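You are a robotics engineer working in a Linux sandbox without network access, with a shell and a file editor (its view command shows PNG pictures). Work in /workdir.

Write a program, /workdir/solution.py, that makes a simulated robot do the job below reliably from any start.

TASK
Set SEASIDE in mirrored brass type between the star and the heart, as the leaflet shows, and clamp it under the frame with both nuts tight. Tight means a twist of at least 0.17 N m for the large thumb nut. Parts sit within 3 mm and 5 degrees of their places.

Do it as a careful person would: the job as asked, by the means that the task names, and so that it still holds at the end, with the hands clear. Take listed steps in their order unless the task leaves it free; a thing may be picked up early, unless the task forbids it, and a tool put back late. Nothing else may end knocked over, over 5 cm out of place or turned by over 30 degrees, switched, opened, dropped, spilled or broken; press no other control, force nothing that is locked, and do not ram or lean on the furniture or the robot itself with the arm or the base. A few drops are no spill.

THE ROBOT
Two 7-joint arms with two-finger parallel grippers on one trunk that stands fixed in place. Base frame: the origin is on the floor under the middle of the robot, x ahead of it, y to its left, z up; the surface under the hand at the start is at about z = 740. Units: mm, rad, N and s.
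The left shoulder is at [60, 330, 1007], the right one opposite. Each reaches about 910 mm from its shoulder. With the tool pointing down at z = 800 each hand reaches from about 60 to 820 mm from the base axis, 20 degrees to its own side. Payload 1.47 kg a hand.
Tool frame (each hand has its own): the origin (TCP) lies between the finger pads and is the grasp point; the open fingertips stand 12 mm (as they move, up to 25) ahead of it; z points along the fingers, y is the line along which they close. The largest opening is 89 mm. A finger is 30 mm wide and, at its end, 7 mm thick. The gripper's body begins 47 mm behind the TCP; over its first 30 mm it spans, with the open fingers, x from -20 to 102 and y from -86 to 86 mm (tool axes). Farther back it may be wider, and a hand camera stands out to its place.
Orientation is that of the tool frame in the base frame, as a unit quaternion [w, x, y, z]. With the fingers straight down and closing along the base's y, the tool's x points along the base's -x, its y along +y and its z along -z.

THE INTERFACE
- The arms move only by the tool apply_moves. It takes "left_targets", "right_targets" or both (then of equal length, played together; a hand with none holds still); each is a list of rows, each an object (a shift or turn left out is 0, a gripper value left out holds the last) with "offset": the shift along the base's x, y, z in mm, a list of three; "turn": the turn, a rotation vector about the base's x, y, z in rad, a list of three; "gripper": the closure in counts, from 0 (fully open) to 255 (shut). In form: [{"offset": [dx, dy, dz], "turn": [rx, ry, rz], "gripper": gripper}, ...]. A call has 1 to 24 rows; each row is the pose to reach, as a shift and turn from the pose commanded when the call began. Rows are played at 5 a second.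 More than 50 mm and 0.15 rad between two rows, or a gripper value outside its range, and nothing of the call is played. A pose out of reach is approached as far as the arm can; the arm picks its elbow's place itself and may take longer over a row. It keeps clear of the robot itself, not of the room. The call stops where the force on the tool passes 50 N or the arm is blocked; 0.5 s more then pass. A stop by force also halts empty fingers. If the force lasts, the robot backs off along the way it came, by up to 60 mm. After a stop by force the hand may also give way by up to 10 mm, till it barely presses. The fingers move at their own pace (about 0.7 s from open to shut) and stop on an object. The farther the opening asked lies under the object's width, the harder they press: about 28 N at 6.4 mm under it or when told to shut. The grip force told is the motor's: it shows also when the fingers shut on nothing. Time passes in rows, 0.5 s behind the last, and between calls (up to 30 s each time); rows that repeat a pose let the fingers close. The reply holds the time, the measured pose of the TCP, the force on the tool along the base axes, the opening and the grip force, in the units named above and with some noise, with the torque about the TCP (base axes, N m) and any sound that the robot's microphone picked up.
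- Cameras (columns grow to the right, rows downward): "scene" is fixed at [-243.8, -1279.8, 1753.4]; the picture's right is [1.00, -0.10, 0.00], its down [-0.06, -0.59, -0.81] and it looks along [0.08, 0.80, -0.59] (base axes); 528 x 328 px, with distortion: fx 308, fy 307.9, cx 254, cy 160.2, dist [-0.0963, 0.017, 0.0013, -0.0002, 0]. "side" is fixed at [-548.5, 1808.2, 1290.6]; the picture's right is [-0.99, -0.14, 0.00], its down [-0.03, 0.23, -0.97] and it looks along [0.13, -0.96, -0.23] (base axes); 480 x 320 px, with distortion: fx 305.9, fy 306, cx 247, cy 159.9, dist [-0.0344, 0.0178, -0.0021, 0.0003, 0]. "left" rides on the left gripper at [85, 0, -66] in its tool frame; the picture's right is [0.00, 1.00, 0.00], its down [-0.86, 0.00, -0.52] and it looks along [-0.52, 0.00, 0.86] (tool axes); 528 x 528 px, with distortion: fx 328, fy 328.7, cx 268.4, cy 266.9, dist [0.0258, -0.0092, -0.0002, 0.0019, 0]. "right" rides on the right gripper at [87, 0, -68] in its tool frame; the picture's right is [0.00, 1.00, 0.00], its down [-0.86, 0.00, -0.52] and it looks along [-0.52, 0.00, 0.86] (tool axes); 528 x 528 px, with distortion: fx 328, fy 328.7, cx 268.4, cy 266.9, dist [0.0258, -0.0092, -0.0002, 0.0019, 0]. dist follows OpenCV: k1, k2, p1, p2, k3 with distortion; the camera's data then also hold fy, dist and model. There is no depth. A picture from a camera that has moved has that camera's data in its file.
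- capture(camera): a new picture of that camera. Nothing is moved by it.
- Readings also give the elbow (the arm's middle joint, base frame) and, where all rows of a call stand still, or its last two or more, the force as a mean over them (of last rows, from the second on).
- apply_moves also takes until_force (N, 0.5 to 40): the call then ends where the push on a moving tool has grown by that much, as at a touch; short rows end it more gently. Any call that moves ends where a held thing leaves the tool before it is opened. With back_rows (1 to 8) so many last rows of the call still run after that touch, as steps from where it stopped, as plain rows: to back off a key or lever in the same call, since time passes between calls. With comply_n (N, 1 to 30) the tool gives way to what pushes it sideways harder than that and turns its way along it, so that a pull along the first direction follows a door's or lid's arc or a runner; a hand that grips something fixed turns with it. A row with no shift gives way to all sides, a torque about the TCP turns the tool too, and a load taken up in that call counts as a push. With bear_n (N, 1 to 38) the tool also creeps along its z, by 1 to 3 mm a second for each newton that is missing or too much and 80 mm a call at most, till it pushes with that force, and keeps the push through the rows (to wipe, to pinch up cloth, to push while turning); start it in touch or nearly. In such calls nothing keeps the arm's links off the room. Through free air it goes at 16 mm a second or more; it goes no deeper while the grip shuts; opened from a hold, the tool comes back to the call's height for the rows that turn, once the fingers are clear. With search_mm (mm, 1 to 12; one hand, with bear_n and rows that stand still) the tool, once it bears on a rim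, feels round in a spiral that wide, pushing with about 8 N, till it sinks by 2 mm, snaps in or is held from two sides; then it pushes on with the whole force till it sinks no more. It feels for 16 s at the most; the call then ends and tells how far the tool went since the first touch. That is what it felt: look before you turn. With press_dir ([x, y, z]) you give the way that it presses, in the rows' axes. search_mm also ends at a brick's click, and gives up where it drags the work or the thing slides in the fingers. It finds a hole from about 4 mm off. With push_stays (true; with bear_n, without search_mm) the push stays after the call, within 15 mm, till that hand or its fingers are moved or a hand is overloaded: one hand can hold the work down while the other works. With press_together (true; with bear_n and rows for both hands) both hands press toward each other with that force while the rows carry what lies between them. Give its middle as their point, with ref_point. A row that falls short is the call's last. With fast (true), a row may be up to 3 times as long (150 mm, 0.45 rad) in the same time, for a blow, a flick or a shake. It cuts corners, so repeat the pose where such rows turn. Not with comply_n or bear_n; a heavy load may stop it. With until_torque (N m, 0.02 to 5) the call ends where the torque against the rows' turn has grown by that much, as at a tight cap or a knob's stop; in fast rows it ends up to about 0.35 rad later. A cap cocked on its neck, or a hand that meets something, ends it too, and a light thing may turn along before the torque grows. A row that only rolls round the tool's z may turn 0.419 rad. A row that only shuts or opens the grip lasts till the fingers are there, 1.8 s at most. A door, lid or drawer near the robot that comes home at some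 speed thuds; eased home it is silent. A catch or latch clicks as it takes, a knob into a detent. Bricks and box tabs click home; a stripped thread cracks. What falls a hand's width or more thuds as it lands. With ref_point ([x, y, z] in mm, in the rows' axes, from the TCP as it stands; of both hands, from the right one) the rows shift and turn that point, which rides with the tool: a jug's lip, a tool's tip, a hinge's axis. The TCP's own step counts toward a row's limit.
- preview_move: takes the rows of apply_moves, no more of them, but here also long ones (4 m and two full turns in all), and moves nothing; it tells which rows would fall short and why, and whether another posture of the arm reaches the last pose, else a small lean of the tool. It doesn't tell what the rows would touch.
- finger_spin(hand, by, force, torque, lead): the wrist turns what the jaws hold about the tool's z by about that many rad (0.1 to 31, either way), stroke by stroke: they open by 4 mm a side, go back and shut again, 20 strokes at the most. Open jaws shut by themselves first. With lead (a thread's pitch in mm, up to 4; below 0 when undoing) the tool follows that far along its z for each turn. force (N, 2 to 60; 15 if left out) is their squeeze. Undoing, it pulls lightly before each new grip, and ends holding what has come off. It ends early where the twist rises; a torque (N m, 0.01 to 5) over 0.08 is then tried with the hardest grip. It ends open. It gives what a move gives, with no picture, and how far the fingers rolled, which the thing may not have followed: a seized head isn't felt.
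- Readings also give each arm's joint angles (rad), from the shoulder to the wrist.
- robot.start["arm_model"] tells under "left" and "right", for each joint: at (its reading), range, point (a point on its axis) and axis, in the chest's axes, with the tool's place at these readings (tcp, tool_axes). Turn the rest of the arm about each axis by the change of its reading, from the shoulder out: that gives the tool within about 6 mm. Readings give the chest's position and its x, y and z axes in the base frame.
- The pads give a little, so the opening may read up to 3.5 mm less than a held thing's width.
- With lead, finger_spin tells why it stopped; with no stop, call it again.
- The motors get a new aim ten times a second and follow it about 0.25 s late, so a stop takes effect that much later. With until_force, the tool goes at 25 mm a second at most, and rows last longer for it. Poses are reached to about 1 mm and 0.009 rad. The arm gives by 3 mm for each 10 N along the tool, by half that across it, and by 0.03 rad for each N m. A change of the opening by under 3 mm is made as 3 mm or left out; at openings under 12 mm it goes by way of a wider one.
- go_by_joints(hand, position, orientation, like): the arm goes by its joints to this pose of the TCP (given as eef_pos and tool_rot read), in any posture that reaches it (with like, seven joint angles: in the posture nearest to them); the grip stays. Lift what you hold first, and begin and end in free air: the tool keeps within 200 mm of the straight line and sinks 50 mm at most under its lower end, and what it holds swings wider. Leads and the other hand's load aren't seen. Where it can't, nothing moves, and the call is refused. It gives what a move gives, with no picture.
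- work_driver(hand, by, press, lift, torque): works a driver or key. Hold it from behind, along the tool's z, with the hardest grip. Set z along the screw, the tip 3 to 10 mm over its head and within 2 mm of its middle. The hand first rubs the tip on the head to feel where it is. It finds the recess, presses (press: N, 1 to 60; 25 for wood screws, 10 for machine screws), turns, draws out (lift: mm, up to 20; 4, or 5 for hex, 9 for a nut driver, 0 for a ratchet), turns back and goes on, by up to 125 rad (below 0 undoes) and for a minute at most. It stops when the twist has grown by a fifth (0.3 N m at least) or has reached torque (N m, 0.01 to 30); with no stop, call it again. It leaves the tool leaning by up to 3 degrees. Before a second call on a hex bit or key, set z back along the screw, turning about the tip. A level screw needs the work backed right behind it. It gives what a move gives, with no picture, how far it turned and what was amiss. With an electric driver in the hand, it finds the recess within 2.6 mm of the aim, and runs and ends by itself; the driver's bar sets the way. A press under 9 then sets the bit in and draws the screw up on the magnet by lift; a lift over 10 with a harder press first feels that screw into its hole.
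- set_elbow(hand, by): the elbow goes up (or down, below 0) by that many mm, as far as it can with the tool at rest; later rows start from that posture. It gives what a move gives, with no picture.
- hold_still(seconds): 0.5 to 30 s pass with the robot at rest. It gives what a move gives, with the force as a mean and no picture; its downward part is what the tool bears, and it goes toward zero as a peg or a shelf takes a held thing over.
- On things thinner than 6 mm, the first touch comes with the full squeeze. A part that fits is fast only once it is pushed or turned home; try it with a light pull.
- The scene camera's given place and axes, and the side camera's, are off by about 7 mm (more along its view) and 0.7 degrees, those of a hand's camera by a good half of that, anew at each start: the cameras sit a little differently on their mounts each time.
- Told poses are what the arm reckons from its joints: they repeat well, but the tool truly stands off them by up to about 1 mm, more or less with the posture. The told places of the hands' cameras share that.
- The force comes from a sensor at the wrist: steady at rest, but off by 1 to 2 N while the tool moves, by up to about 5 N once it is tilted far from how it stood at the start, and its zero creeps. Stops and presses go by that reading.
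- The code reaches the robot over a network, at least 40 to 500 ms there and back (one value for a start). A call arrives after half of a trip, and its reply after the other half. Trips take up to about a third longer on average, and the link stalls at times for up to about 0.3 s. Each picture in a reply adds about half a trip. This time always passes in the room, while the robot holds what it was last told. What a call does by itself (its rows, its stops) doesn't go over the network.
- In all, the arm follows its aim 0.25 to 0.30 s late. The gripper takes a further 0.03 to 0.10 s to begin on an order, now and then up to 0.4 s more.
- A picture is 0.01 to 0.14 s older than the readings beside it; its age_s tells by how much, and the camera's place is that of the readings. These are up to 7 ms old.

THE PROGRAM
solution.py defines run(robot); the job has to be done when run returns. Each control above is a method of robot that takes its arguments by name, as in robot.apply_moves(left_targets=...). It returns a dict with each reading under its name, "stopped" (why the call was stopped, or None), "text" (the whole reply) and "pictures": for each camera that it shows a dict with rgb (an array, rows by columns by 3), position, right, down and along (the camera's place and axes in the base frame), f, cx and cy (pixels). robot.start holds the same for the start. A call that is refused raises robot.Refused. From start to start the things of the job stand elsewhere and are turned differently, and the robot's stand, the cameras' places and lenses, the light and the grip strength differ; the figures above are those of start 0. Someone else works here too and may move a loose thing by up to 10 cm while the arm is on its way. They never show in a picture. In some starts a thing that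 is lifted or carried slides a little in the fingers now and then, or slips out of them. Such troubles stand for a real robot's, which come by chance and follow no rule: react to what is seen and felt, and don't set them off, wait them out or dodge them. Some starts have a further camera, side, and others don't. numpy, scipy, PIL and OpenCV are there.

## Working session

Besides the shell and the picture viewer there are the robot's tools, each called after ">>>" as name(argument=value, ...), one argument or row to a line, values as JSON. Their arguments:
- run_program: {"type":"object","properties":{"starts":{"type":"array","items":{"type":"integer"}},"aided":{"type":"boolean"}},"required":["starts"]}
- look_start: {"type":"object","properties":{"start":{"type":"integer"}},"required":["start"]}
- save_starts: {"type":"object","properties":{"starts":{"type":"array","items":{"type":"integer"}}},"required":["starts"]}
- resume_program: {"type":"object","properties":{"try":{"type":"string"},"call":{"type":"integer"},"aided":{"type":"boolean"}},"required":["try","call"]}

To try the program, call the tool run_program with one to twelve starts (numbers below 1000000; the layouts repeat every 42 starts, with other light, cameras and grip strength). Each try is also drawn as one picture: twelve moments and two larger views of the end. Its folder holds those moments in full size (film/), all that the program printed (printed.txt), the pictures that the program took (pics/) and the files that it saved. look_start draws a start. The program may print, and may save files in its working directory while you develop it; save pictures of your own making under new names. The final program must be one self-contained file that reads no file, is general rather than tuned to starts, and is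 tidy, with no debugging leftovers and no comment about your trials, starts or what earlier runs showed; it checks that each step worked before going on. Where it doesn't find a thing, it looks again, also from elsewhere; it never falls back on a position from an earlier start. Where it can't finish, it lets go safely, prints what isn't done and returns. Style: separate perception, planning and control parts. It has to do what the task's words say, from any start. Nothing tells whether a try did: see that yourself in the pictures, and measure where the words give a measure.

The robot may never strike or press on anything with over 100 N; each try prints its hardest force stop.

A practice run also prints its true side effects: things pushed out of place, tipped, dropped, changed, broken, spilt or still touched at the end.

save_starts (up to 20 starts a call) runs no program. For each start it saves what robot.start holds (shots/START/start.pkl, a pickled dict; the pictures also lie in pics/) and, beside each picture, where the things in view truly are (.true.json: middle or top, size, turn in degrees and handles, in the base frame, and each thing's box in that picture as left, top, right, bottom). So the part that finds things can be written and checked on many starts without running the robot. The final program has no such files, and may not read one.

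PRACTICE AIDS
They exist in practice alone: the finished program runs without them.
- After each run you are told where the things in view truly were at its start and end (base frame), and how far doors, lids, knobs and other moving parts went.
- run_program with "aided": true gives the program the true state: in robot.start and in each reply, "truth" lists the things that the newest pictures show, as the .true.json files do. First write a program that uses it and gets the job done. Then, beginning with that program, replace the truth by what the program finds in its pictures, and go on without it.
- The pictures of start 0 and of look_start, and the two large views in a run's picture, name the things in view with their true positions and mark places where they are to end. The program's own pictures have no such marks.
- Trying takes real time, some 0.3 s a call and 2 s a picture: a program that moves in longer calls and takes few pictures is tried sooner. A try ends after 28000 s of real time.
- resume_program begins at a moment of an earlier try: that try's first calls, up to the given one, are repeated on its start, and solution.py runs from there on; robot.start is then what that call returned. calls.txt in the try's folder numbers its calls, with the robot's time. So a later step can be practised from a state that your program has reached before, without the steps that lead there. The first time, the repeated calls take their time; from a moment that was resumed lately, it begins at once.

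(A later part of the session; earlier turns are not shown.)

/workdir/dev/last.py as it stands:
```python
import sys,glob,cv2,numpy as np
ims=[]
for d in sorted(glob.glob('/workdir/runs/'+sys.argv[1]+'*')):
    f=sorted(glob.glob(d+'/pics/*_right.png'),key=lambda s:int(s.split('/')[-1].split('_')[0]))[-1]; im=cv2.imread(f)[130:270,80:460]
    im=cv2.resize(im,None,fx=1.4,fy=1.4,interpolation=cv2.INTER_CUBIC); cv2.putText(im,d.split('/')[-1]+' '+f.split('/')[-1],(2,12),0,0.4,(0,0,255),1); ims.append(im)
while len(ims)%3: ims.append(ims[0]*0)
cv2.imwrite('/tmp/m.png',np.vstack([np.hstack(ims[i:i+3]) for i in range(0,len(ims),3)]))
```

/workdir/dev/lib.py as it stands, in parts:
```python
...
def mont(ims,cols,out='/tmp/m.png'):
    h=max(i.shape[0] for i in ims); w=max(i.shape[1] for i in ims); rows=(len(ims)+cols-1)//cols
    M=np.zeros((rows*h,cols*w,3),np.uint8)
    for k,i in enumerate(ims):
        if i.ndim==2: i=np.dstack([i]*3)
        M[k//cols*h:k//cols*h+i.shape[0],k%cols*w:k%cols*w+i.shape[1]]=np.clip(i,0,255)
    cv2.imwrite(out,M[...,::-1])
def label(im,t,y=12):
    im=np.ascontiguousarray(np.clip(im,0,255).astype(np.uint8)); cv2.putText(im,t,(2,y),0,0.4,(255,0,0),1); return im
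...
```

>>> run_program(
  starts=[645,648,649,650,651,652,653,654,655,656,657,658],
)

```text
start 645: the program ran to its end; ended at 856 s after 434 calls; force stops 0; side effects: none; picture: runs/067_start645/film.png
truly, at the start (base frame, mm): type holder middle [713.0, -123.0, 760.0], turned -68.0 degrees; star type middle [712.0, 68.0, 760.0], turned -90.0 degrees; letter s type middle [777.0, 116.0, 760.0], turned -12.0 degrees; letter e type middle [640.0, 248.0, 760.0], turned -82.0 degrees; letter a type middle [640.0, 68.0, 760.0], turned -90.0 degrees; letter s type middle [712.0, 188.0, 760.0], turned 0.0 degrees; letter i type middle [640.0, 188.0, 760.0], turned -96.0 degrees; letter d type middle [768.0, 189.0, 760.0], turned -125.0 degrees; letter e type middle [715.0, 110.0, 760.0], turned -42.0 degrees; heart type middle [640.0, 128.0, 760.0], turned -85.0 degrees; clamp frame middle [768.0, -445.0, 759.0], turned -90.0 degrees; large thumb nut middle [668.0, -374.0, 758.0], turned -90.0 degrees; large thumb nut middle [659.0, -419.0, 758.0], turned -5.0 degrees; type board middle [710.0, 170.0, 744.0], turned -90.0 degrees; letter t type middle [712.0, 248.0, 760.0], turned 85.0 degrees
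truly, at the end (base frame, mm): type holder middle [401.0, -6.0, 760.0], turned -91.0 degrees; star type middle [400.0, -90.0, 766.0], turned -91.0 degrees; letter s type middle [401.0, -69.0, 766.0], turned 89.0 degrees; letter e type middle [402.0, 57.0, 766.0], turned -91.0 degrees; letter a type middle [401.0, -27.0, 766.0], turned -90.0 degrees; letter s type middle [401.0, -6.0, 766.0], turned 89.0 degrees; letter i type middle [402.0, 15.0, 766.0], turned -91.0 degrees; letter d type middle [402.0, 36.0, 766.0], turned -91.0 degrees; letter e type middle [401.0, -48.0, 766.0], turned -91.0 degrees; heart type middle [402.0, 78.0, 766.0], turned -90.0 degrees; clamp frame middle [402.0, -5.0, 763.0], turned -91.0 degrees; large thumb nut middle [403.0, 106.0, 777.0], turned -32.0 degrees; eyelet tin middle [615.0, -675.0, 755.0], turned -84.0 degrees; red tape gun middle [499.0, -777.0, 769.0], turned 0.0 degrees; clamp board middle [713.0, -444.0, 748.0], turned -90.0 degrees
SEASIDE is set and clamped.

start 648: the program ran to its end; ended at 756 s after 441 calls; force stops 0; side effects: none; picture: runs/067_start648/film.png
truly, at the start (base frame, mm): type holder middle [595.0, -108.0, 760.0], turned 6.0 degrees; star type middle [609.0, 101.0, 760.0], turned -87.0 degrees; letter s type middle [684.0, 178.0, 760.0], turned 90.0 degrees; letter e type middle [540.0, 298.0, 760.0], turned -82.0 degrees; letter a type middle [540.0, 118.0, 760.0], turned -90.0 degrees; letter s type middle [612.0, 238.0, 760.0], turned 0.0 degrees; letter i type middle [540.0, 238.0, 760.0], turned -96.0 degrees; letter d type middle [684.0, 238.0, 760.0], turned 90.0 degrees; letter e type middle [612.0, 178.0, 760.0], turned -180.0 degrees; heart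 type middle [540.0, 178.0, 760.0], turned -85.0 degrees; clamp frame middle [656.0, -381.0, 759.0], turned -90.0 degrees; large thumb nut middle [556.0, -311.0, 758.0], turned -90.0 degrees; large thumb nut middle [543.0, -410.0, 758.0], turned -165.0 degrees; letter t type middle [612.0, 298.0, 760.0], turned 85.0 degrees; type board middle [610.0, 220.0, 744.0], turned -90.0 degrees; letter r type middle [684.0, 298.0, 760.0], turned -90.0 degrees
truly, at the end (base frame, mm): type holder middle [399.0, -6.0, 760.0], turned 90.0 degrees; star type middle [399.0, 78.0, 766.0], turned 90.0 degrees; letter s type middle [399.0, -6.0, 766.0], turned 90.0 degrees; letter e type middle [399.0, 36.0, 766.0], turned 90.0 degrees; letter a type middle [399.0, 15.0, 766.0], turned 90.0 degrees; letter s type middle [399.0, 57.0, 766.0], turned 90.0 degrees; letter i type middle [399.0, -27.0, 766.0], turned -91.0 degrees; letter d type middle [399.0, -48.0, 766.0], turned 90.0 degrees; letter e type middle [399.0, -69.0, 766.0], turned 90.0 degrees; heart type middle [399.0, -91.0, 766.0], turned 90.0 degrees; clamp frame middle [399.0, -6.0, 763.0], turned -90.0 degrees; eyelet tin middle [515.0, -625.0, 755.0], turned -84.0 degrees; red tape gun middle [399.0, -728.0, 769.0], turned 0.0 degrees; clamp board middle [601.0, -381.0, 748.0], turned -90.0 degrees; letter t type middle [612.0, 298.0, 760.0], turned 85.0 degrees; type board middle [610.0, 220.0, 744.0], turned -90.0 degrees
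Trying again to set type 1 (heart), because the left hand missed its grip.
SEASIDE is set and clamped.

start 649: the program ran to its end; ended at 970 s after 486 calls; force stops 0; side effects: none; picture: runs/067_start649/film.png
truly, at the start (base frame, mm): type holder middle [583.0, -2.0, 760.0], turned -20.0 degrees; star type middle [612.0, 168.0, 760.0], turned -90.0 degrees; letter s type middle [683.0, 246.0, 760.0], turned -150.0 degrees; letter e type middle [557.0, 337.0, 760.0], turned 33.0 degrees; letter a type middle [540.0, 168.0, 760.0], turned -90.0 degrees; letter s type middle [594.0, 268.0, 760.0], turned -52.0 degrees; letter i type middle [540.0, 288.0, 760.0], turned -96.0 degrees; letter d type middle [684.0, 288.0, 760.0], turned 90.0 degrees; letter e type middle [612.0, 228.0, 760.0], turned -180.0 degrees; heart type middle [540.0, 228.0, 760.0], turned -85.0 degrees; clamp frame middle [647.0, -305.0, 759.0], turned -92.0 degrees; large thumb nut middle [549.0, -232.0, 758.0], turned -92.0 degrees; large thumb nut middle [546.0, -312.0, 758.0], turned -92.0 degrees; letter t type middle [612.0, 348.0, 760.0], turned 85.0 degrees; type board middle [610.0, 270.0, 744.0], turned -90.0 degrees; clamp board middle [592.0, -303.0, 748.0], turned -92.0 degrees
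truly, at the end (base frame, mm): type holder middle [402.0, -6.0, 760.0], turned -90.0 degrees; star type middle [402.0, -91.0, 766.0], turned -90.0 degrees; letter s type middle [402.0, -69.0, 766.0], turned -90.0 degrees; letter e type middle [402.0, 57.0, 766.0], turned -90.0 degrees; letter a type middle [402.0, -27.0, 766.0], turned -90.0 degrees; letter s type middle [402.0, -6.0, 766.0], turned -90.0 degrees; letter i type middle [402.0, 15.0, 766.0], turned -90.0 degrees; letter d type middle [402.0, 36.0, 766.0], turned -90.0 degrees; letter e type middle [402.0, -48.0, 766.0], turned -90.0 degrees; heart type middle [403.0, 78.0, 766.0], turned -90.0 degrees; clamp frame middle [403.0, -6.0, 763.0], turned -90.0 degrees; large thumb nut middle [401.0, -118.0, 777.0], turned -121.0 degrees; large thumb nut middle [403.0, 106.0, 777.0], turned -118.0 degrees; eyelet tin middle [515.0, -575.0, 755.0], turned -84.0 degrees; red tape gun middle [399.0, -678.0, 769.0], turned 0.0 degrees; letter t type middle [612.0, 348.0, 760.0], turned 85.0 degrees
Trying again to set type 1 (heart), because a part slipped out of the left hand.
Trying again to set type 2 (E), because the left hand missed its grip.
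Trying again to set type 8 (S), because a part slipped out of the left hand.
SEASIDE is set and clamped.

start 650: the program ran to its end; ended at 735 s after 428 calls; force stops 0; side effects: none; picture: runs/067_start650/film.png
truly, at the start (base frame, mm): type holder middle [674.0, -24.0, 760.0], turned 178.0 degrees; star type middle [710.0, 132.0, 760.0], turned -79.0 degrees; letter s type middle [784.0, 178.0, 760.0], turned 90.0 degrees; letter e type middle [645.0, 284.0, 760.0], turned -139.0 degrees; letter a type middle [640.0, 118.0, 760.0], turned -90.0 degrees; letter s type middle [712.0, 238.0, 760.0], turned 0.0 degrees; letter i type middle [640.0, 238.0, 760.0], turned -96.0 degrees; letter d type middle [767.0, 237.0, 760.0], turned 58.0 degrees; letter e type middle [704.0, 197.0, 760.0], turned 74.0 degrees; heart type middle [650.0, 177.0, 760.0], turned 130.0 degrees; clamp frame middle [761.0, -425.0, 759.0], turned -84.0 degrees; large thumb nut middle [656.0, -342.0, 758.0], turned -87.0 degrees; large thumb nut middle [660.0, -422.0, 758.0], turned -87.0 degrees; type board middle [710.0, 220.0, 744.0], turned -90.0 degrees; letter t type middle [712.0, 298.0, 760.0], turned 85.0 degrees; clamp board middle [705.0, -409.0, 748.0], turned -87.0 degrees
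truly, at the end (base frame, mm): type holder middle [399.0, -4.0, 760.0], turned -90.0 degrees; star type middle [399.0, -88.0, 766.0], turned -90.0 degrees; letter s type middle [399.0, -67.0, 766.0], turned 90.0 degrees; letter e type middle [399.0, -46.0, 766.0], turned -91.0 degrees; letter a type middle [399.0, -25.0, 766.0], turned -91.0 degrees; letter s type middle [399.0, -4.0, 766.0], turned 90.0 degrees; letter i type middle [399.0, 17.0, 766.0], turned -91.0 degrees; letter d type middle [399.0, 38.0, 766.0], turned -90.0 degrees; letter e type middle [400.0, 59.0, 766.0], turned -90.0 degrees; heart type middle [400.0, 80.0, 766.0], turned -90.0 degrees; clamp frame middle [399.0, -4.0, 763.0], turned -91.0 degrees; red tape gun middle [499.0, -727.0, 769.0], turned 0.0 degrees; eyelet tin middle [615.0, -625.0, 755.0], turned -84.0 degrees; clamp board middle [705.0, -409.0, 748.0], turned -87.0 degrees
SEASIDE is set and clamped.

start 651: the program ran to its end; ended at 931 s after 515 calls; force stops 0; side effects: none; picture: runs/067_start651/film.png
truly, at the start (base frame, mm): type holder middle [697.0, 97.0, 760.0], turned -32.0 degrees; star type middle [699.0, 284.0, 760.0], turned 176.0 degrees; letter s type middle [784.0, 336.0, 760.0], turned 89.0 degrees; letter e type middle [643.0, 459.0, 760.0], turned -83.0 degrees; letter a type middle [639.0, 279.0, 760.0], turned -91.0 degrees; letter s type middle [713.0, 398.0, 760.0], turned -1.0 degrees; letter i type middle [641.0, 399.0, 760.0], turned -97.0 degrees; letter d type middle [785.0, 396.0, 760.0], turned 89.0 degrees; letter e type middle [712.0, 338.0, 760.0], turned 179.0 degrees; heart type middle [659.0, 320.0, 760.0], turned -123.0 degrees; clamp frame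 middle [765.0, -230.0, 759.0], turned -90.0 degrees; large thumb nut middle [652.0, -141.0, 758.0], turned 39.0 degrees; large thumb nut middle [646.0, -217.0, 758.0], turned 136.0 degrees; type board middle [711.0, 380.0, 744.0], turned -91.0 degrees; letter t type middle [715.0, 458.0, 760.0], turned 84.0 degrees; clamp board middle [710.0, -230.0, 748.0], turned -90.0 degrees
truly, at the end (base frame, mm): type holder middle [400.0, 3.0, 760.0], turned -90.0 degrees; star type middle [400.0, -81.0, 766.0], turned -90.0 degrees; letter s type middle [400.0, -60.0, 766.0], turned 90.0 degrees; letter e type middle [399.0, 66.0, 766.0], turned -90.0 degrees; letter a type middle [400.0, -18.0, 766.0], turned -90.0 degrees; letter s type middle [400.0, 3.0, 766.0], turned -90.0 degrees; letter i type middle [400.0, 24.0, 766.0], turned 90.0 degrees; letter d type middle [400.0, 45.0, 766.0], turned -90.0 degrees; letter e type middle [400.0, -38.0, 766.0], turned -90.0 degrees; heart type middle [400.0, 87.0, 766.0], turned -90.0 degrees; clamp frame middle [400.0, 4.0, 763.0], turned -90.0 degrees; large thumb nut middle [400.0, -109.0, 777.0], turned 13.0 degrees; large thumb nut middle [399.0, 115.0, 777.0], turned 112.0 degrees; red tape gun middle [499.0, -578.0, 769.0], turned 0.0 degrees; eyelet tin middle [615.0, -475.0, 755.0], turned -84.0 degrees; brown carton left bottom flap middle [388.0, -750.0, 750.0], turned to 0.0 degrees (shut 90.0, open 0.0)
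truly, parts that move: brown carton left bottom flap turns from 90 (shut) to 0 (open) degrees: 0 at the start, 0 to 0 on the way, 0 at the end
Trying again to set type 2 (E), because a part slipped out of the left hand.
Trying again to set type 4 (I), because a part slipped out of the left hand.
Trying again to set type 6 (A), because a part slipped out of the left hand.
SEASIDE is set and clamped.

start 652: the program ran to its end; ended at 1005 s after 583 calls; force stops 0; side effects: none; picture: runs/067_start652/film.png
truly, at the start (base frame, mm): type holder middle [606.0, 77.0, 760.0], turned -128.0 degrees; star type middle [612.0, 268.0, 760.0], turned -90.0 degrees; letter s type middle [684.0, 328.0, 760.0], turned 90.0 degrees; letter e type middle [540.0, 448.0, 760.0], turned -82.0 degrees; letter a type middle [540.0, 268.0, 760.0], turned -90.0 degrees; letter s type middle [612.0, 388.0, 760.0], turned 0.0 degrees; letter i type middle [540.0, 388.0, 760.0], turned -96.0 degrees; letter d type middle [684.0, 388.0, 760.0], turned 90.0 degrees; letter e type middle [626.0, 331.0, 760.0], turned -89.0 degrees; heart type middle [540.0, 328.0, 760.0], turned -85.0 degrees; clamp frame middle [646.0, -238.0, 759.0], turned -101.0 degrees; large thumb nut middle [561.0, -151.0, 758.0], turned -101.0 degrees; large thumb nut middle [546.0, -230.0, 758.0], turned -101.0 degrees; letter t type middle [612.0, 448.0, 760.0], turned 85.0 degrees; type board middle [610.0, 370.0, 744.0], turned -90.0 degrees; letter r type middle [684.0, 448.0, 760.0], turned -90.0 degrees
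truly, at the end (base frame, mm): type holder middle [400.0, 8.0, 760.0], turned -90.0 degrees; star type middle [401.0, -77.0, 766.0], turned -90.0 degrees; letter s type middle [401.0, -55.0, 766.0], turned -90.0 degrees; letter e type middle [401.0, -34.0, 766.0], turned -90.0 degrees; letter a type middle [401.0, -13.0, 766.0], turned -90.0 degrees; letter s type middle [400.0, 8.0, 766.0], turned -90.0 degrees; letter i type middle [400.0, 29.0, 766.0], turned -90.0 degrees; letter d type middle [400.0, 50.0, 766.0], turned -90.0 degrees; letter e type middle [400.0, 71.0, 766.0], turned -90.0 degrees; heart type middle [400.0, 92.0, 766.0], turned -90.0 degrees; clamp frame middle [401.0, 8.0, 763.0], turned -90.0 degrees; red tape gun middle [399.0, -578.0, 769.0], turned 0.0 degrees; eyelet tin middle [515.0, -475.0, 755.0], turned -84.0 degrees; letter t type middle [612.0, 448.0, 760.0], turned 85.0 degrees; brown carton left wall middle [375.0, -750.0, 750.0], turned to 2.0 degrees (shut 90.0, open 0.0); brown carton left bottom flap middle [288.0, -750.0, 750.0], turned to 0.0 degrees (shut 90.0, open 0.0)
truly, parts that move: brown carton left wall turns from 90 (shut) to 0 (open) degrees: 2 at the start, 2 to 2 on the way, 2 at the end; brown carton left bottom flap turns from 90 (shut) to 0 (open) degrees: 0 at the start, 0 to 0 on the way, 0 at the end
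Trying again to set type 2 (E), because the left hand missed its grip.
Trying again to set type 4 (I), because a part slipped out of the left hand.
Trying again to set type 5 (S), because a part slipped out of the left hand.
Trying again to set type 8 (S), because the type does not go into its pocket.
SEASIDE is set and clamped.

start 653: the program ran to its end; ended at 790 s after 428 calls; force stops 0; side effects: none; picture: runs/067_start653/film.png
truly, at the start (base frame, mm): type holder middle [642.0, 38.0, 760.0], turned -132.0 degrees; star type middle [612.0, 218.0, 760.0], turned -90.0 degrees; letter s type middle [693.0, 278.0, 760.0], turned 81.0 degrees; letter e type middle [552.0, 382.0, 760.0], turned -13.0 degrees; letter a type middle [540.0, 218.0, 760.0], turned -90.0 degrees; letter s type middle [612.0, 338.0, 760.0], turned 0.0 degrees; letter i type middle [540.0, 338.0, 760.0], turned -96.0 degrees; letter d type middle [680.0, 325.0, 760.0], turned -55.0 degrees; letter e type middle [612.0, 278.0, 760.0], turned -180.0 degrees; heart type middle [540.0, 278.0, 760.0], turned -85.0 degrees; clamp frame middle [642.0, -318.0, 759.0], turned -90.0 degrees; large thumb nut middle [559.0, -252.0, 758.0], turned -84.0 degrees; large thumb nut middle [558.0, -312.0, 758.0], turned -118.0 degrees; letter t type middle [612.0, 398.0, 760.0], turned 85.0 degrees; type board middle [610.0, 320.0, 744.0], turned -90.0 degrees; letter r type middle [684.0, 398.0, 760.0], turned -90.0 degrees
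truly, at the end (base frame, mm): type holder middle [399.0, -3.0, 760.0], turned -95.0 degrees; star type middle [391.0, -87.0, 766.0], turned -95.0 degrees; letter s type middle [399.0, -3.0, 766.0], turned 85.0 degrees; letter e type middle [405.0, 60.0, 766.0], turned -95.0 degrees; letter a type middle [397.0, -24.0, 766.0], turned -95.0 degrees; letter s type middle [393.0, -66.0, 766.0], turned 85.0 degrees; letter i type middle [401.0, 18.0, 766.0], turned -95.0 degrees; letter d type middle [403.0, 39.0, 766.0], turned -95.0 degrees; letter e type middle [395.0, -44.0, 766.0], turned -95.0 degrees; heart type middle [407.0, 82.0, 766.0], turned -95.0 degrees; clamp frame middle [399.0, -3.0, 763.0], turned -95.0 degrees; large thumb nut middle [389.0, -114.0, 777.0], turned -105.0 degrees; large thumb nut middle [409.0, 109.0, 777.0], turned -139.0 degrees; red tape gun middle [399.0, -628.0, 769.0], turned 0.0 degrees; eyelet tin middle [515.0, -525.0, 755.0], turned -84.0 degrees; letter t type middle [612.0, 398.0, 760.0], turned 85.0 degrees
Trying again to set type 2 (E), because the left hand missed its grip.
SEASIDE is set and clamped.

start 654: the program ran to its end; ended at 875 s after 519 calls; force stops 0; side effects: none; picture: runs/067_start654/film.png
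truly, at the start (base frame, mm): type holder middle [673.0, -57.0, 760.0], turned 166.0 degrees; star type middle [721.0, 174.0, 760.0], turned 157.0 degrees; letter s type middle [784.0, 228.0, 760.0], turned 90.0 degrees; letter e type middle [640.0, 348.0, 760.0], turned -82.0 degrees; letter a type middle [640.0, 168.0, 760.0], turned -90.0 degrees; letter s type middle [712.0, 288.0, 760.0], turned 0.0 degrees; letter i type middle [640.0, 288.0, 760.0], turned -96.0 degrees; letter e type middle [712.0, 228.0, 760.0], turned -180.0 degrees; heart type middle [640.0, 228.0, 760.0], turned -85.0 degrees; clamp frame middle [757.0, -356.0, 759.0], turned -92.0 degrees; large thumb nut middle [665.0, -274.0, 758.0], turned -113.0 degrees; large thumb nut middle [657.0, -363.0, 758.0], turned -92.0 degrees; clamp board middle [702.0, -355.0, 748.0], turned -92.0 degrees
truly, at the end (base frame, mm): type holder middle [400.0, -3.0, 760.0], turned 90.0 degrees; star type middle [401.0, 81.0, 766.0], turned 90.0 degrees; letter s type middle [400.0, 60.0, 766.0], turned 90.0 degrees; letter e type middle [400.0, 39.0, 766.0], turned 90.0 degrees; clamp frame middle [400.0, -4.0, 763.0], turned -90.0 degrees; large thumb nut middle [401.0, 109.0, 777.0], turned -145.0 degrees; large thumb nut middle [399.0, -115.0, 777.0], turned -123.0 degrees; red tape gun middle [499.0, -677.0, 769.0], turned 0.0 degrees; eyelet tin middle [615.0, -575.0, 755.0], turned -84.0 degrees; brown carton left bottom flap middle [388.0, -850.0, 750.0], turned to 0.0 degrees (shut 90.0, open 0.0)
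truly, parts that move: brown carton left bottom flap turns from 90 (shut) to 0 (open) degrees: 0 at the start, 0 to 0 on the way, 0 at the end; brown carton left top flap turns from 90 (shut) to 0 (open) degrees: 0 at the start, 0 to 0 on the way, 0 at the end
Trying again to set type 5 (S), because a part slipped out of the left hand.
Trying again to set type 6 (A), because a part slipped out of the left hand.
Trying again to set type 8 (S), because a part slipped out of the left hand.
SEASIDE is set and clamped.

start 655: the program ran to its end; ended at 885 s after 496 calls; force stops 0; side effects: none; picture: runs/067_start655/film.png
truly, at the start (base frame, mm): type holder middle [663.0, -120.0, 760.0], turned 162.0 degrees; star type middle [671.0, 121.0, 760.0], turned -8.0 degrees; letter s type middle [752.0, 160.0, 760.0], turned 175.0 degrees; letter e type middle [590.0, 298.0, 760.0], turned -82.0 degrees; letter a type middle [590.0, 118.0, 760.0], turned -90.0 degrees; letter s type middle [662.0, 238.0, 760.0], turned 0.0 degrees; letter i type middle [590.0, 238.0, 760.0], turned -96.0 degrees; letter d type middle [734.0, 238.0, 760.0], turned 90.0 degrees; letter e type middle [662.0, 178.0, 760.0], turned -180.0 degrees; heart type middle [590.0, 178.0, 760.0], turned -85.0 degrees; clamp frame middle [716.0, -412.0, 759.0], turned -88.0 degrees; large thumb nut middle [614.0, -346.0, 758.0], turned -88.0 degrees; large thumb nut middle [617.0, -394.0, 758.0], turned -90.0 degrees; letter t type middle [662.0, 298.0, 760.0], turned 85.0 degrees; type board middle [660.0, 220.0, 744.0], turned -90.0 degrees; clamp board middle [661.0, -414.0, 748.0], turned -88.0 degrees
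truly, at the end (base frame, mm): type holder middle [401.0, -6.0, 760.0], turned 89.0 degrees; star type middle [401.0, 78.0, 766.0], turned 90.0 degrees; letter s type middle [401.0, 57.0, 766.0], turned 90.0 degrees; letter e type middle [402.0, 36.0, 766.0], turned 89.0 degrees; letter a type middle [401.0, 15.0, 766.0], turned 90.0 degrees; letter s type middle [401.0, -6.0, 766.0], turned 90.0 degrees; letter i type middle [401.0, -27.0, 766.0], turned -91.0 degrees; letter d type middle [401.0, -48.0, 766.0], turned 89.0 degrees; letter e type middle [400.0, -69.0, 766.0], turned 90.0 degrees; heart type middle [400.0, -91.0, 766.0], turned 90.0 degrees; clamp frame middle [401.0, -7.0, 763.0], turned -90.0 degrees; eyelet tin middle [565.0, -625.0, 755.0], turned -84.0 degrees; red tape gun middle [449.0, -727.0, 769.0], turned 0.0 degrees; clamp board middle [661.0, -414.0, 748.0], turned -88.0 degrees; letter t type middle [662.0, 298.0, 760.0], turned 85.0 degrees
Trying again to set type 3 (D), because a part slipped out of the left hand.
Trying again to set type 6 (A), because a part slipped out of the left hand.
Trying again to set type 7 (E), because a part slipped out of the left hand.
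SEASIDE is set and clamped.

start 656: the program ran to its end; ended at 773 s after 437 calls; force stops 0; side effects: none; picture: runs/067_start656/film.png
truly, at the start (base frame, mm): type holder middle [566.0, -9.0, 760.0], turned 29.0 degrees; star type middle [624.0, 235.0, 760.0], turned -36.0 degrees; letter s type middle [684.0, 278.0, 760.0], turned 90.0 degrees; letter e type middle [540.0, 398.0, 760.0], turned -82.0 degrees; letter a type middle [540.0, 218.0, 760.0], turned -90.0 degrees; letter s type middle [612.0, 338.0, 760.0], turned 0.0 degrees; letter i type middle [540.0, 338.0, 760.0], turned -96.0 degrees; letter d type middle [684.0, 338.0, 760.0], turned 90.0 degrees; letter e type middle [612.0, 278.0, 760.0], turned -180.0 degrees; heart type middle [540.0, 278.0, 760.0], turned -85.0 degrees; clamp frame middle [655.0, -301.0, 759.0], turned -85.0 degrees; large thumb nut middle [550.0, -240.0, 758.0], turned -85.0 degrees; large thumb nut middle [556.0, -320.0, 758.0], turned -85.0 degrees; type board middle [610.0, 320.0, 744.0], turned -90.0 degrees; letter t type middle [612.0, 398.0, 760.0], turned 85.0 degrees; letter r type middle [684.0, 398.0, 760.0], turned -90.0 degrees
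truly, at the end (base frame, mm): type holder middle [401.0, 3.0, 760.0], turned 87.0 degrees; star type middle [405.0, 87.0, 766.0], turned 87.0 degrees; letter s type middle [401.0, 4.0, 766.0], turned 87.0 degrees; letter e type middle [398.0, -60.0, 766.0], turned 87.0 degrees; letter a type middle [402.0, 24.0, 766.0], turned 87.0 degrees; letter s type middle [404.0, 66.0, 766.0], turned 87.0 degrees; letter i type middle [400.0, -17.0, 766.0], turned -93.0 degrees; letter d type middle [399.0, -39.0, 766.0], turned 87.0 degrees; letter e type middle [403.0, 45.0, 766.0], turned 87.0 degrees; heart type middle [397.0, -81.0, 766.0], turned 87.0 degrees; clamp frame middle [401.0, 3.0, 763.0], turned -93.0 degrees; large thumb nut middle [396.0, -108.0, 777.0], turned -112.0 degrees; red tape gun middle [399.0, -628.0, 769.0], turned 0.0 degrees; eyelet tin middle [515.0, -525.0, 755.0], turned -84.0 degrees; letter t type middle [612.0, 398.0, 760.0], turned 85.0 degrees; clamp board middle [600.0, -306.0, 748.0], turned -85.0 degrees
truly, parts that move: brown carton left wall turns from 90 (shut) to 0 (open) degrees: 2 at the start, 2 to 2 on the way, 2 at the end
Trying again to set type 4 (I), because the left hand missed its grip.
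SEASIDE is set and clamped.

start 657: the program ran to its end; ended at 794 s after 417 calls; force stops 0; side effects: none; picture: runs/067_start657/film.png
truly, at the start (base frame, mm): type holder middle [611.0, -84.0, 760.0], turned 147.0 degrees; star type middle [612.0, 118.0, 760.0], turned -90.0 degrees; letter s type middle [684.0, 178.0, 760.0], turned 90.0 degrees; letter e type middle [540.0, 298.0, 760.0], turned -82.0 degrees; letter a type middle [540.0, 118.0, 760.0], turned -90.0 degrees; letter s type middle [612.0, 238.0, 760.0], turned 0.0 degrees; letter i type middle [540.0, 238.0, 760.0], turned -96.0 degrees; letter d type middle [700.0, 246.0, 760.0], turned -45.0 degrees; letter e type middle [612.0, 178.0, 760.0], turned -180.0 degrees; heart type middle [540.0, 178.0, 760.0], turned -85.0 degrees; clamp frame middle [667.0, -379.0, 759.0], turned -90.0 degrees; large thumb nut middle [568.0, -308.0, 758.0], turned -90.0 degrees; large thumb nut middle [555.0, -363.0, 758.0], turned 75.0 degrees; type board middle [610.0, 220.0, 744.0], turned -90.0 degrees; letter t type middle [612.0, 298.0, 760.0], turned 85.0 degrees; letter f type middle [684.0, 118.0, 760.0], turned -90.0 degrees
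truly, at the end (base frame, mm): type holder middle [401.0, -7.0, 760.0], turned 90.0 degrees; star type middle [401.0, 78.0, 766.0], turned 89.0 degrees; letter s type middle [401.0, -7.0, 766.0], turned 90.0 degrees; letter e type middle [401.0, 35.0, 766.0], turned 90.0 degrees; letter a type middle [401.0, 14.0, 766.0], turned 90.0 degrees; letter s type middle [401.0, 56.0, 766.0], turned 89.0 degrees; letter i type middle [401.0, -28.0, 766.0], turned -91.0 degrees; letter d type middle [401.0, -49.0, 766.0], turned 90.0 degrees; letter e type middle [400.0, -70.0, 766.0], turned 90.0 degrees; heart type middle [400.0, -91.0, 766.0], turned 89.0 degrees; clamp frame middle [401.0, -7.0, 763.0], turned -90.0 degrees; large thumb nut middle [401.0, 105.0, 777.0], turned -126.0 degrees; large thumb nut middle [400.0, -119.0, 777.0], turned 48.0 degrees; eyelet tin middle [515.0, -625.0, 755.0], turned -84.0 degrees; red tape gun middle [399.0, -728.0, 769.0], turned 0.0 degrees; clamp board middle [612.0, -379.0, 748.0], turned -90.0 degrees
SEASIDE is set and clamped.

start 658: the program ran to its end; ended at 1002 s after 528 calls; force stops 0; side effects: none; picture: runs/067_start658/film.png
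truly, at the start (base frame, mm): type holder middle [663.0, -20.0, 760.0], turned 163.0 degrees; star type middle [662.0, 118.0, 760.0], turned -90.0 degrees; letter s type middle [734.0, 178.0, 760.0], turned 90.0 degrees; letter e type middle [590.0, 298.0, 760.0], turned -82.0 degrees; letter a type middle [581.0, 120.0, 760.0], turned 107.0 degrees; letter s type middle [662.0, 238.0, 760.0], turned 0.0 degrees; letter i type middle [590.0, 238.0, 760.0], turned -96.0 degrees; letter d type middle [734.0, 238.0, 760.0], turned 90.0 degrees; letter e type middle [662.0, 178.0, 760.0], turned 180.0 degrees; heart type middle [590.0, 178.0, 760.0], turned -85.0 degrees; clamp frame middle [706.0, -366.0, 759.0], turned -84.0 degrees; large thumb nut middle [599.0, -307.0, 758.0], turned -84.0 degrees; large thumb nut middle [603.0, -363.0, 758.0], turned -61.0 degrees; letter t type middle [662.0, 298.0, 760.0], turned 85.0 degrees; type board middle [660.0, 220.0, 744.0], turned -90.0 degrees
truly, at the end (base frame, mm): type holder middle [400.0, -6.0, 760.0], turned 90.0 degrees; star type middle [401.0, 79.0, 766.0], turned 90.0 degrees; letter s type middle [400.0, -6.0, 766.0], turned 90.0 degrees; letter e type middle [401.0, 37.0, 766.0], turned 90.0 degrees; letter a type middle [401.0, 15.0, 766.0], turned 90.0 degrees; letter s type middle [401.0, 57.0, 766.0], turned 90.0 degrees; letter i type middle [401.0, -26.0, 766.0], turned -90.0 degrees; letter d type middle [400.0, -48.0, 766.0], turned 90.0 degrees; letter e type middle [400.0, -69.0, 766.0], turned 90.0 degrees; heart type middle [400.0, -90.0, 766.0], turned 90.0 degrees; clamp frame middle [401.0, -6.0, 763.0], turned -91.0 degrees; large thumb nut middle [401.0, 106.0, 777.0], turned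 -114.0 degrees; large thumb nut middle [400.0, -118.0, 777.0], turned -87.0 degrees; eyelet tin middle [565.0, -625.0, 755.0], turned -84.0 degrees; red tape gun middle [449.0, -728.0, 769.0], turned 0.0 degrees; clamp board middle [651.0, -372.0, 748.0], turned -84.0 degrees
Trying again to set type 1 (heart), because the type does not go into its pocket.
Trying again to set type 3 (D), because the fingers met something on the way down.
Trying again to set type 6 (A), because a part slipped out of the left hand.
SEASIDE is set and clamped.
```

```bash
cd /workdir && cp solution.py /tmp/final_067.py && rm -rf /tmp/src_067 && cp -r dev/src /tmp/src_067; python3 dev/last.py 067; for s in 652 658; do ls runs/067_start$s/pics | grep left.png | sort -n | tr '\n' ' ' | sed 's/_left.png//g'; echo; done
```

```text
000 014 018 022 027 043 047 052 061 069 073 084 089 093 098 106 114 118 127 135 138 149 154 157 162 170 177 181 193 198 201 205 213 221 224 232 239 242 250 258 262 265 268 272 276 295 298 316 320 328 369 373 376 380 388 395 398 406 413 
000 013 017 021 047 051 055 060 070 118 123 126 131 140 148 151 160 167 171 180 184 188 192 200 208 211 219 227 230 238 245 248 260 265 269 272 275 278 283 290 298 301 309 317 320 328 335 338 347 354 
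```

View /tmp/m.png

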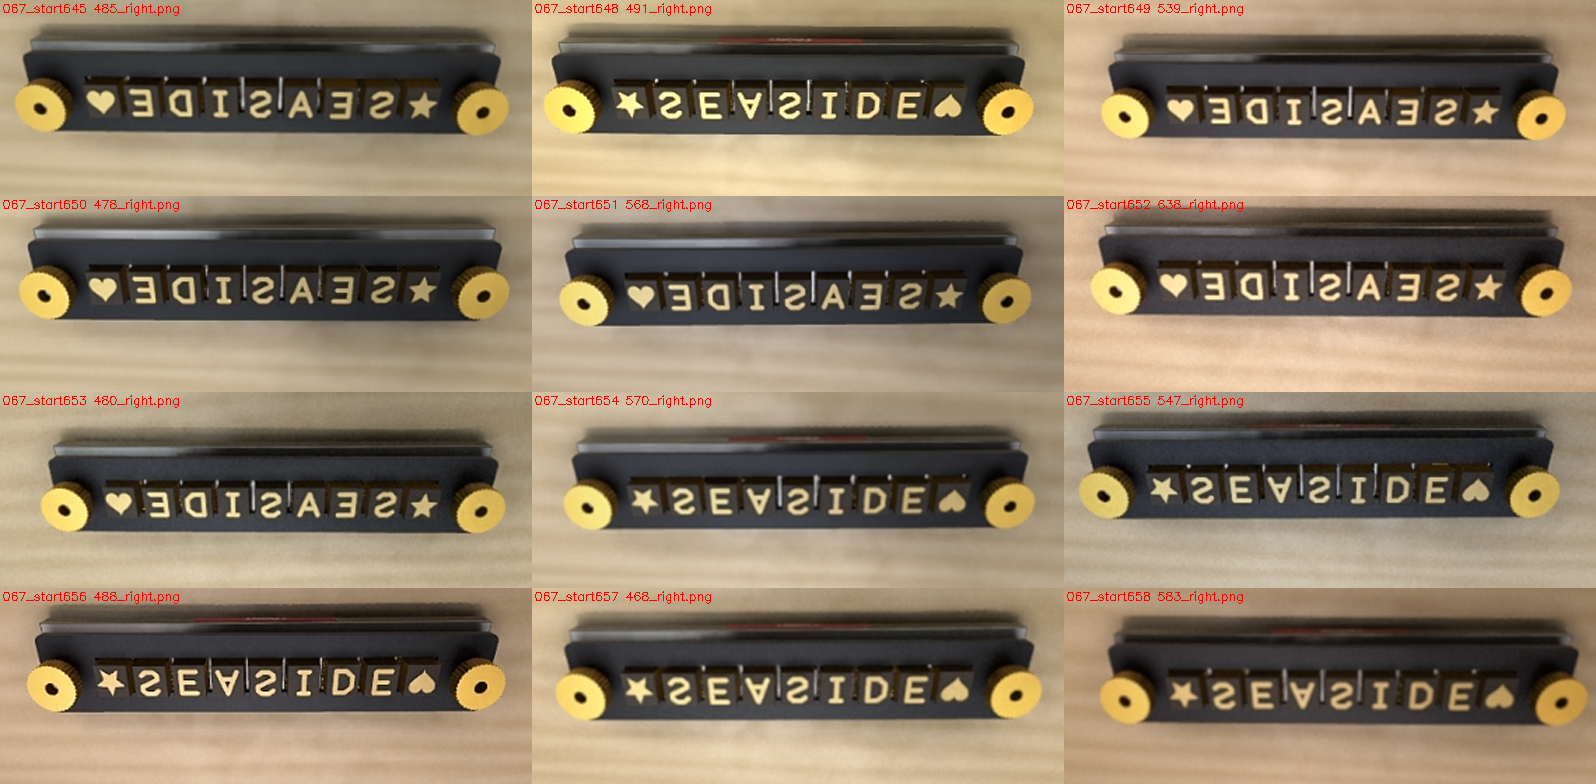

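```bash
cd /workdir/dev && cat > /tmp/b.py <<'EOF'
from lib import *
ims=[]
for run,ns in (('067_start658',(60,70,118,140,171,180,184,192)),('067_start652',(320,328,369,388))):
    for n in ns:
        im=cv2.imread(f'/workdir/runs/{run}/pics/{n:03d}_left.png')[...,::-1]
        ims.append(label(cv2.resize(im,(390,390)),f'{run} {n}'))
mont(ims,4)
EOF
./py /tmp/b.py
```

```text
(no output)
```

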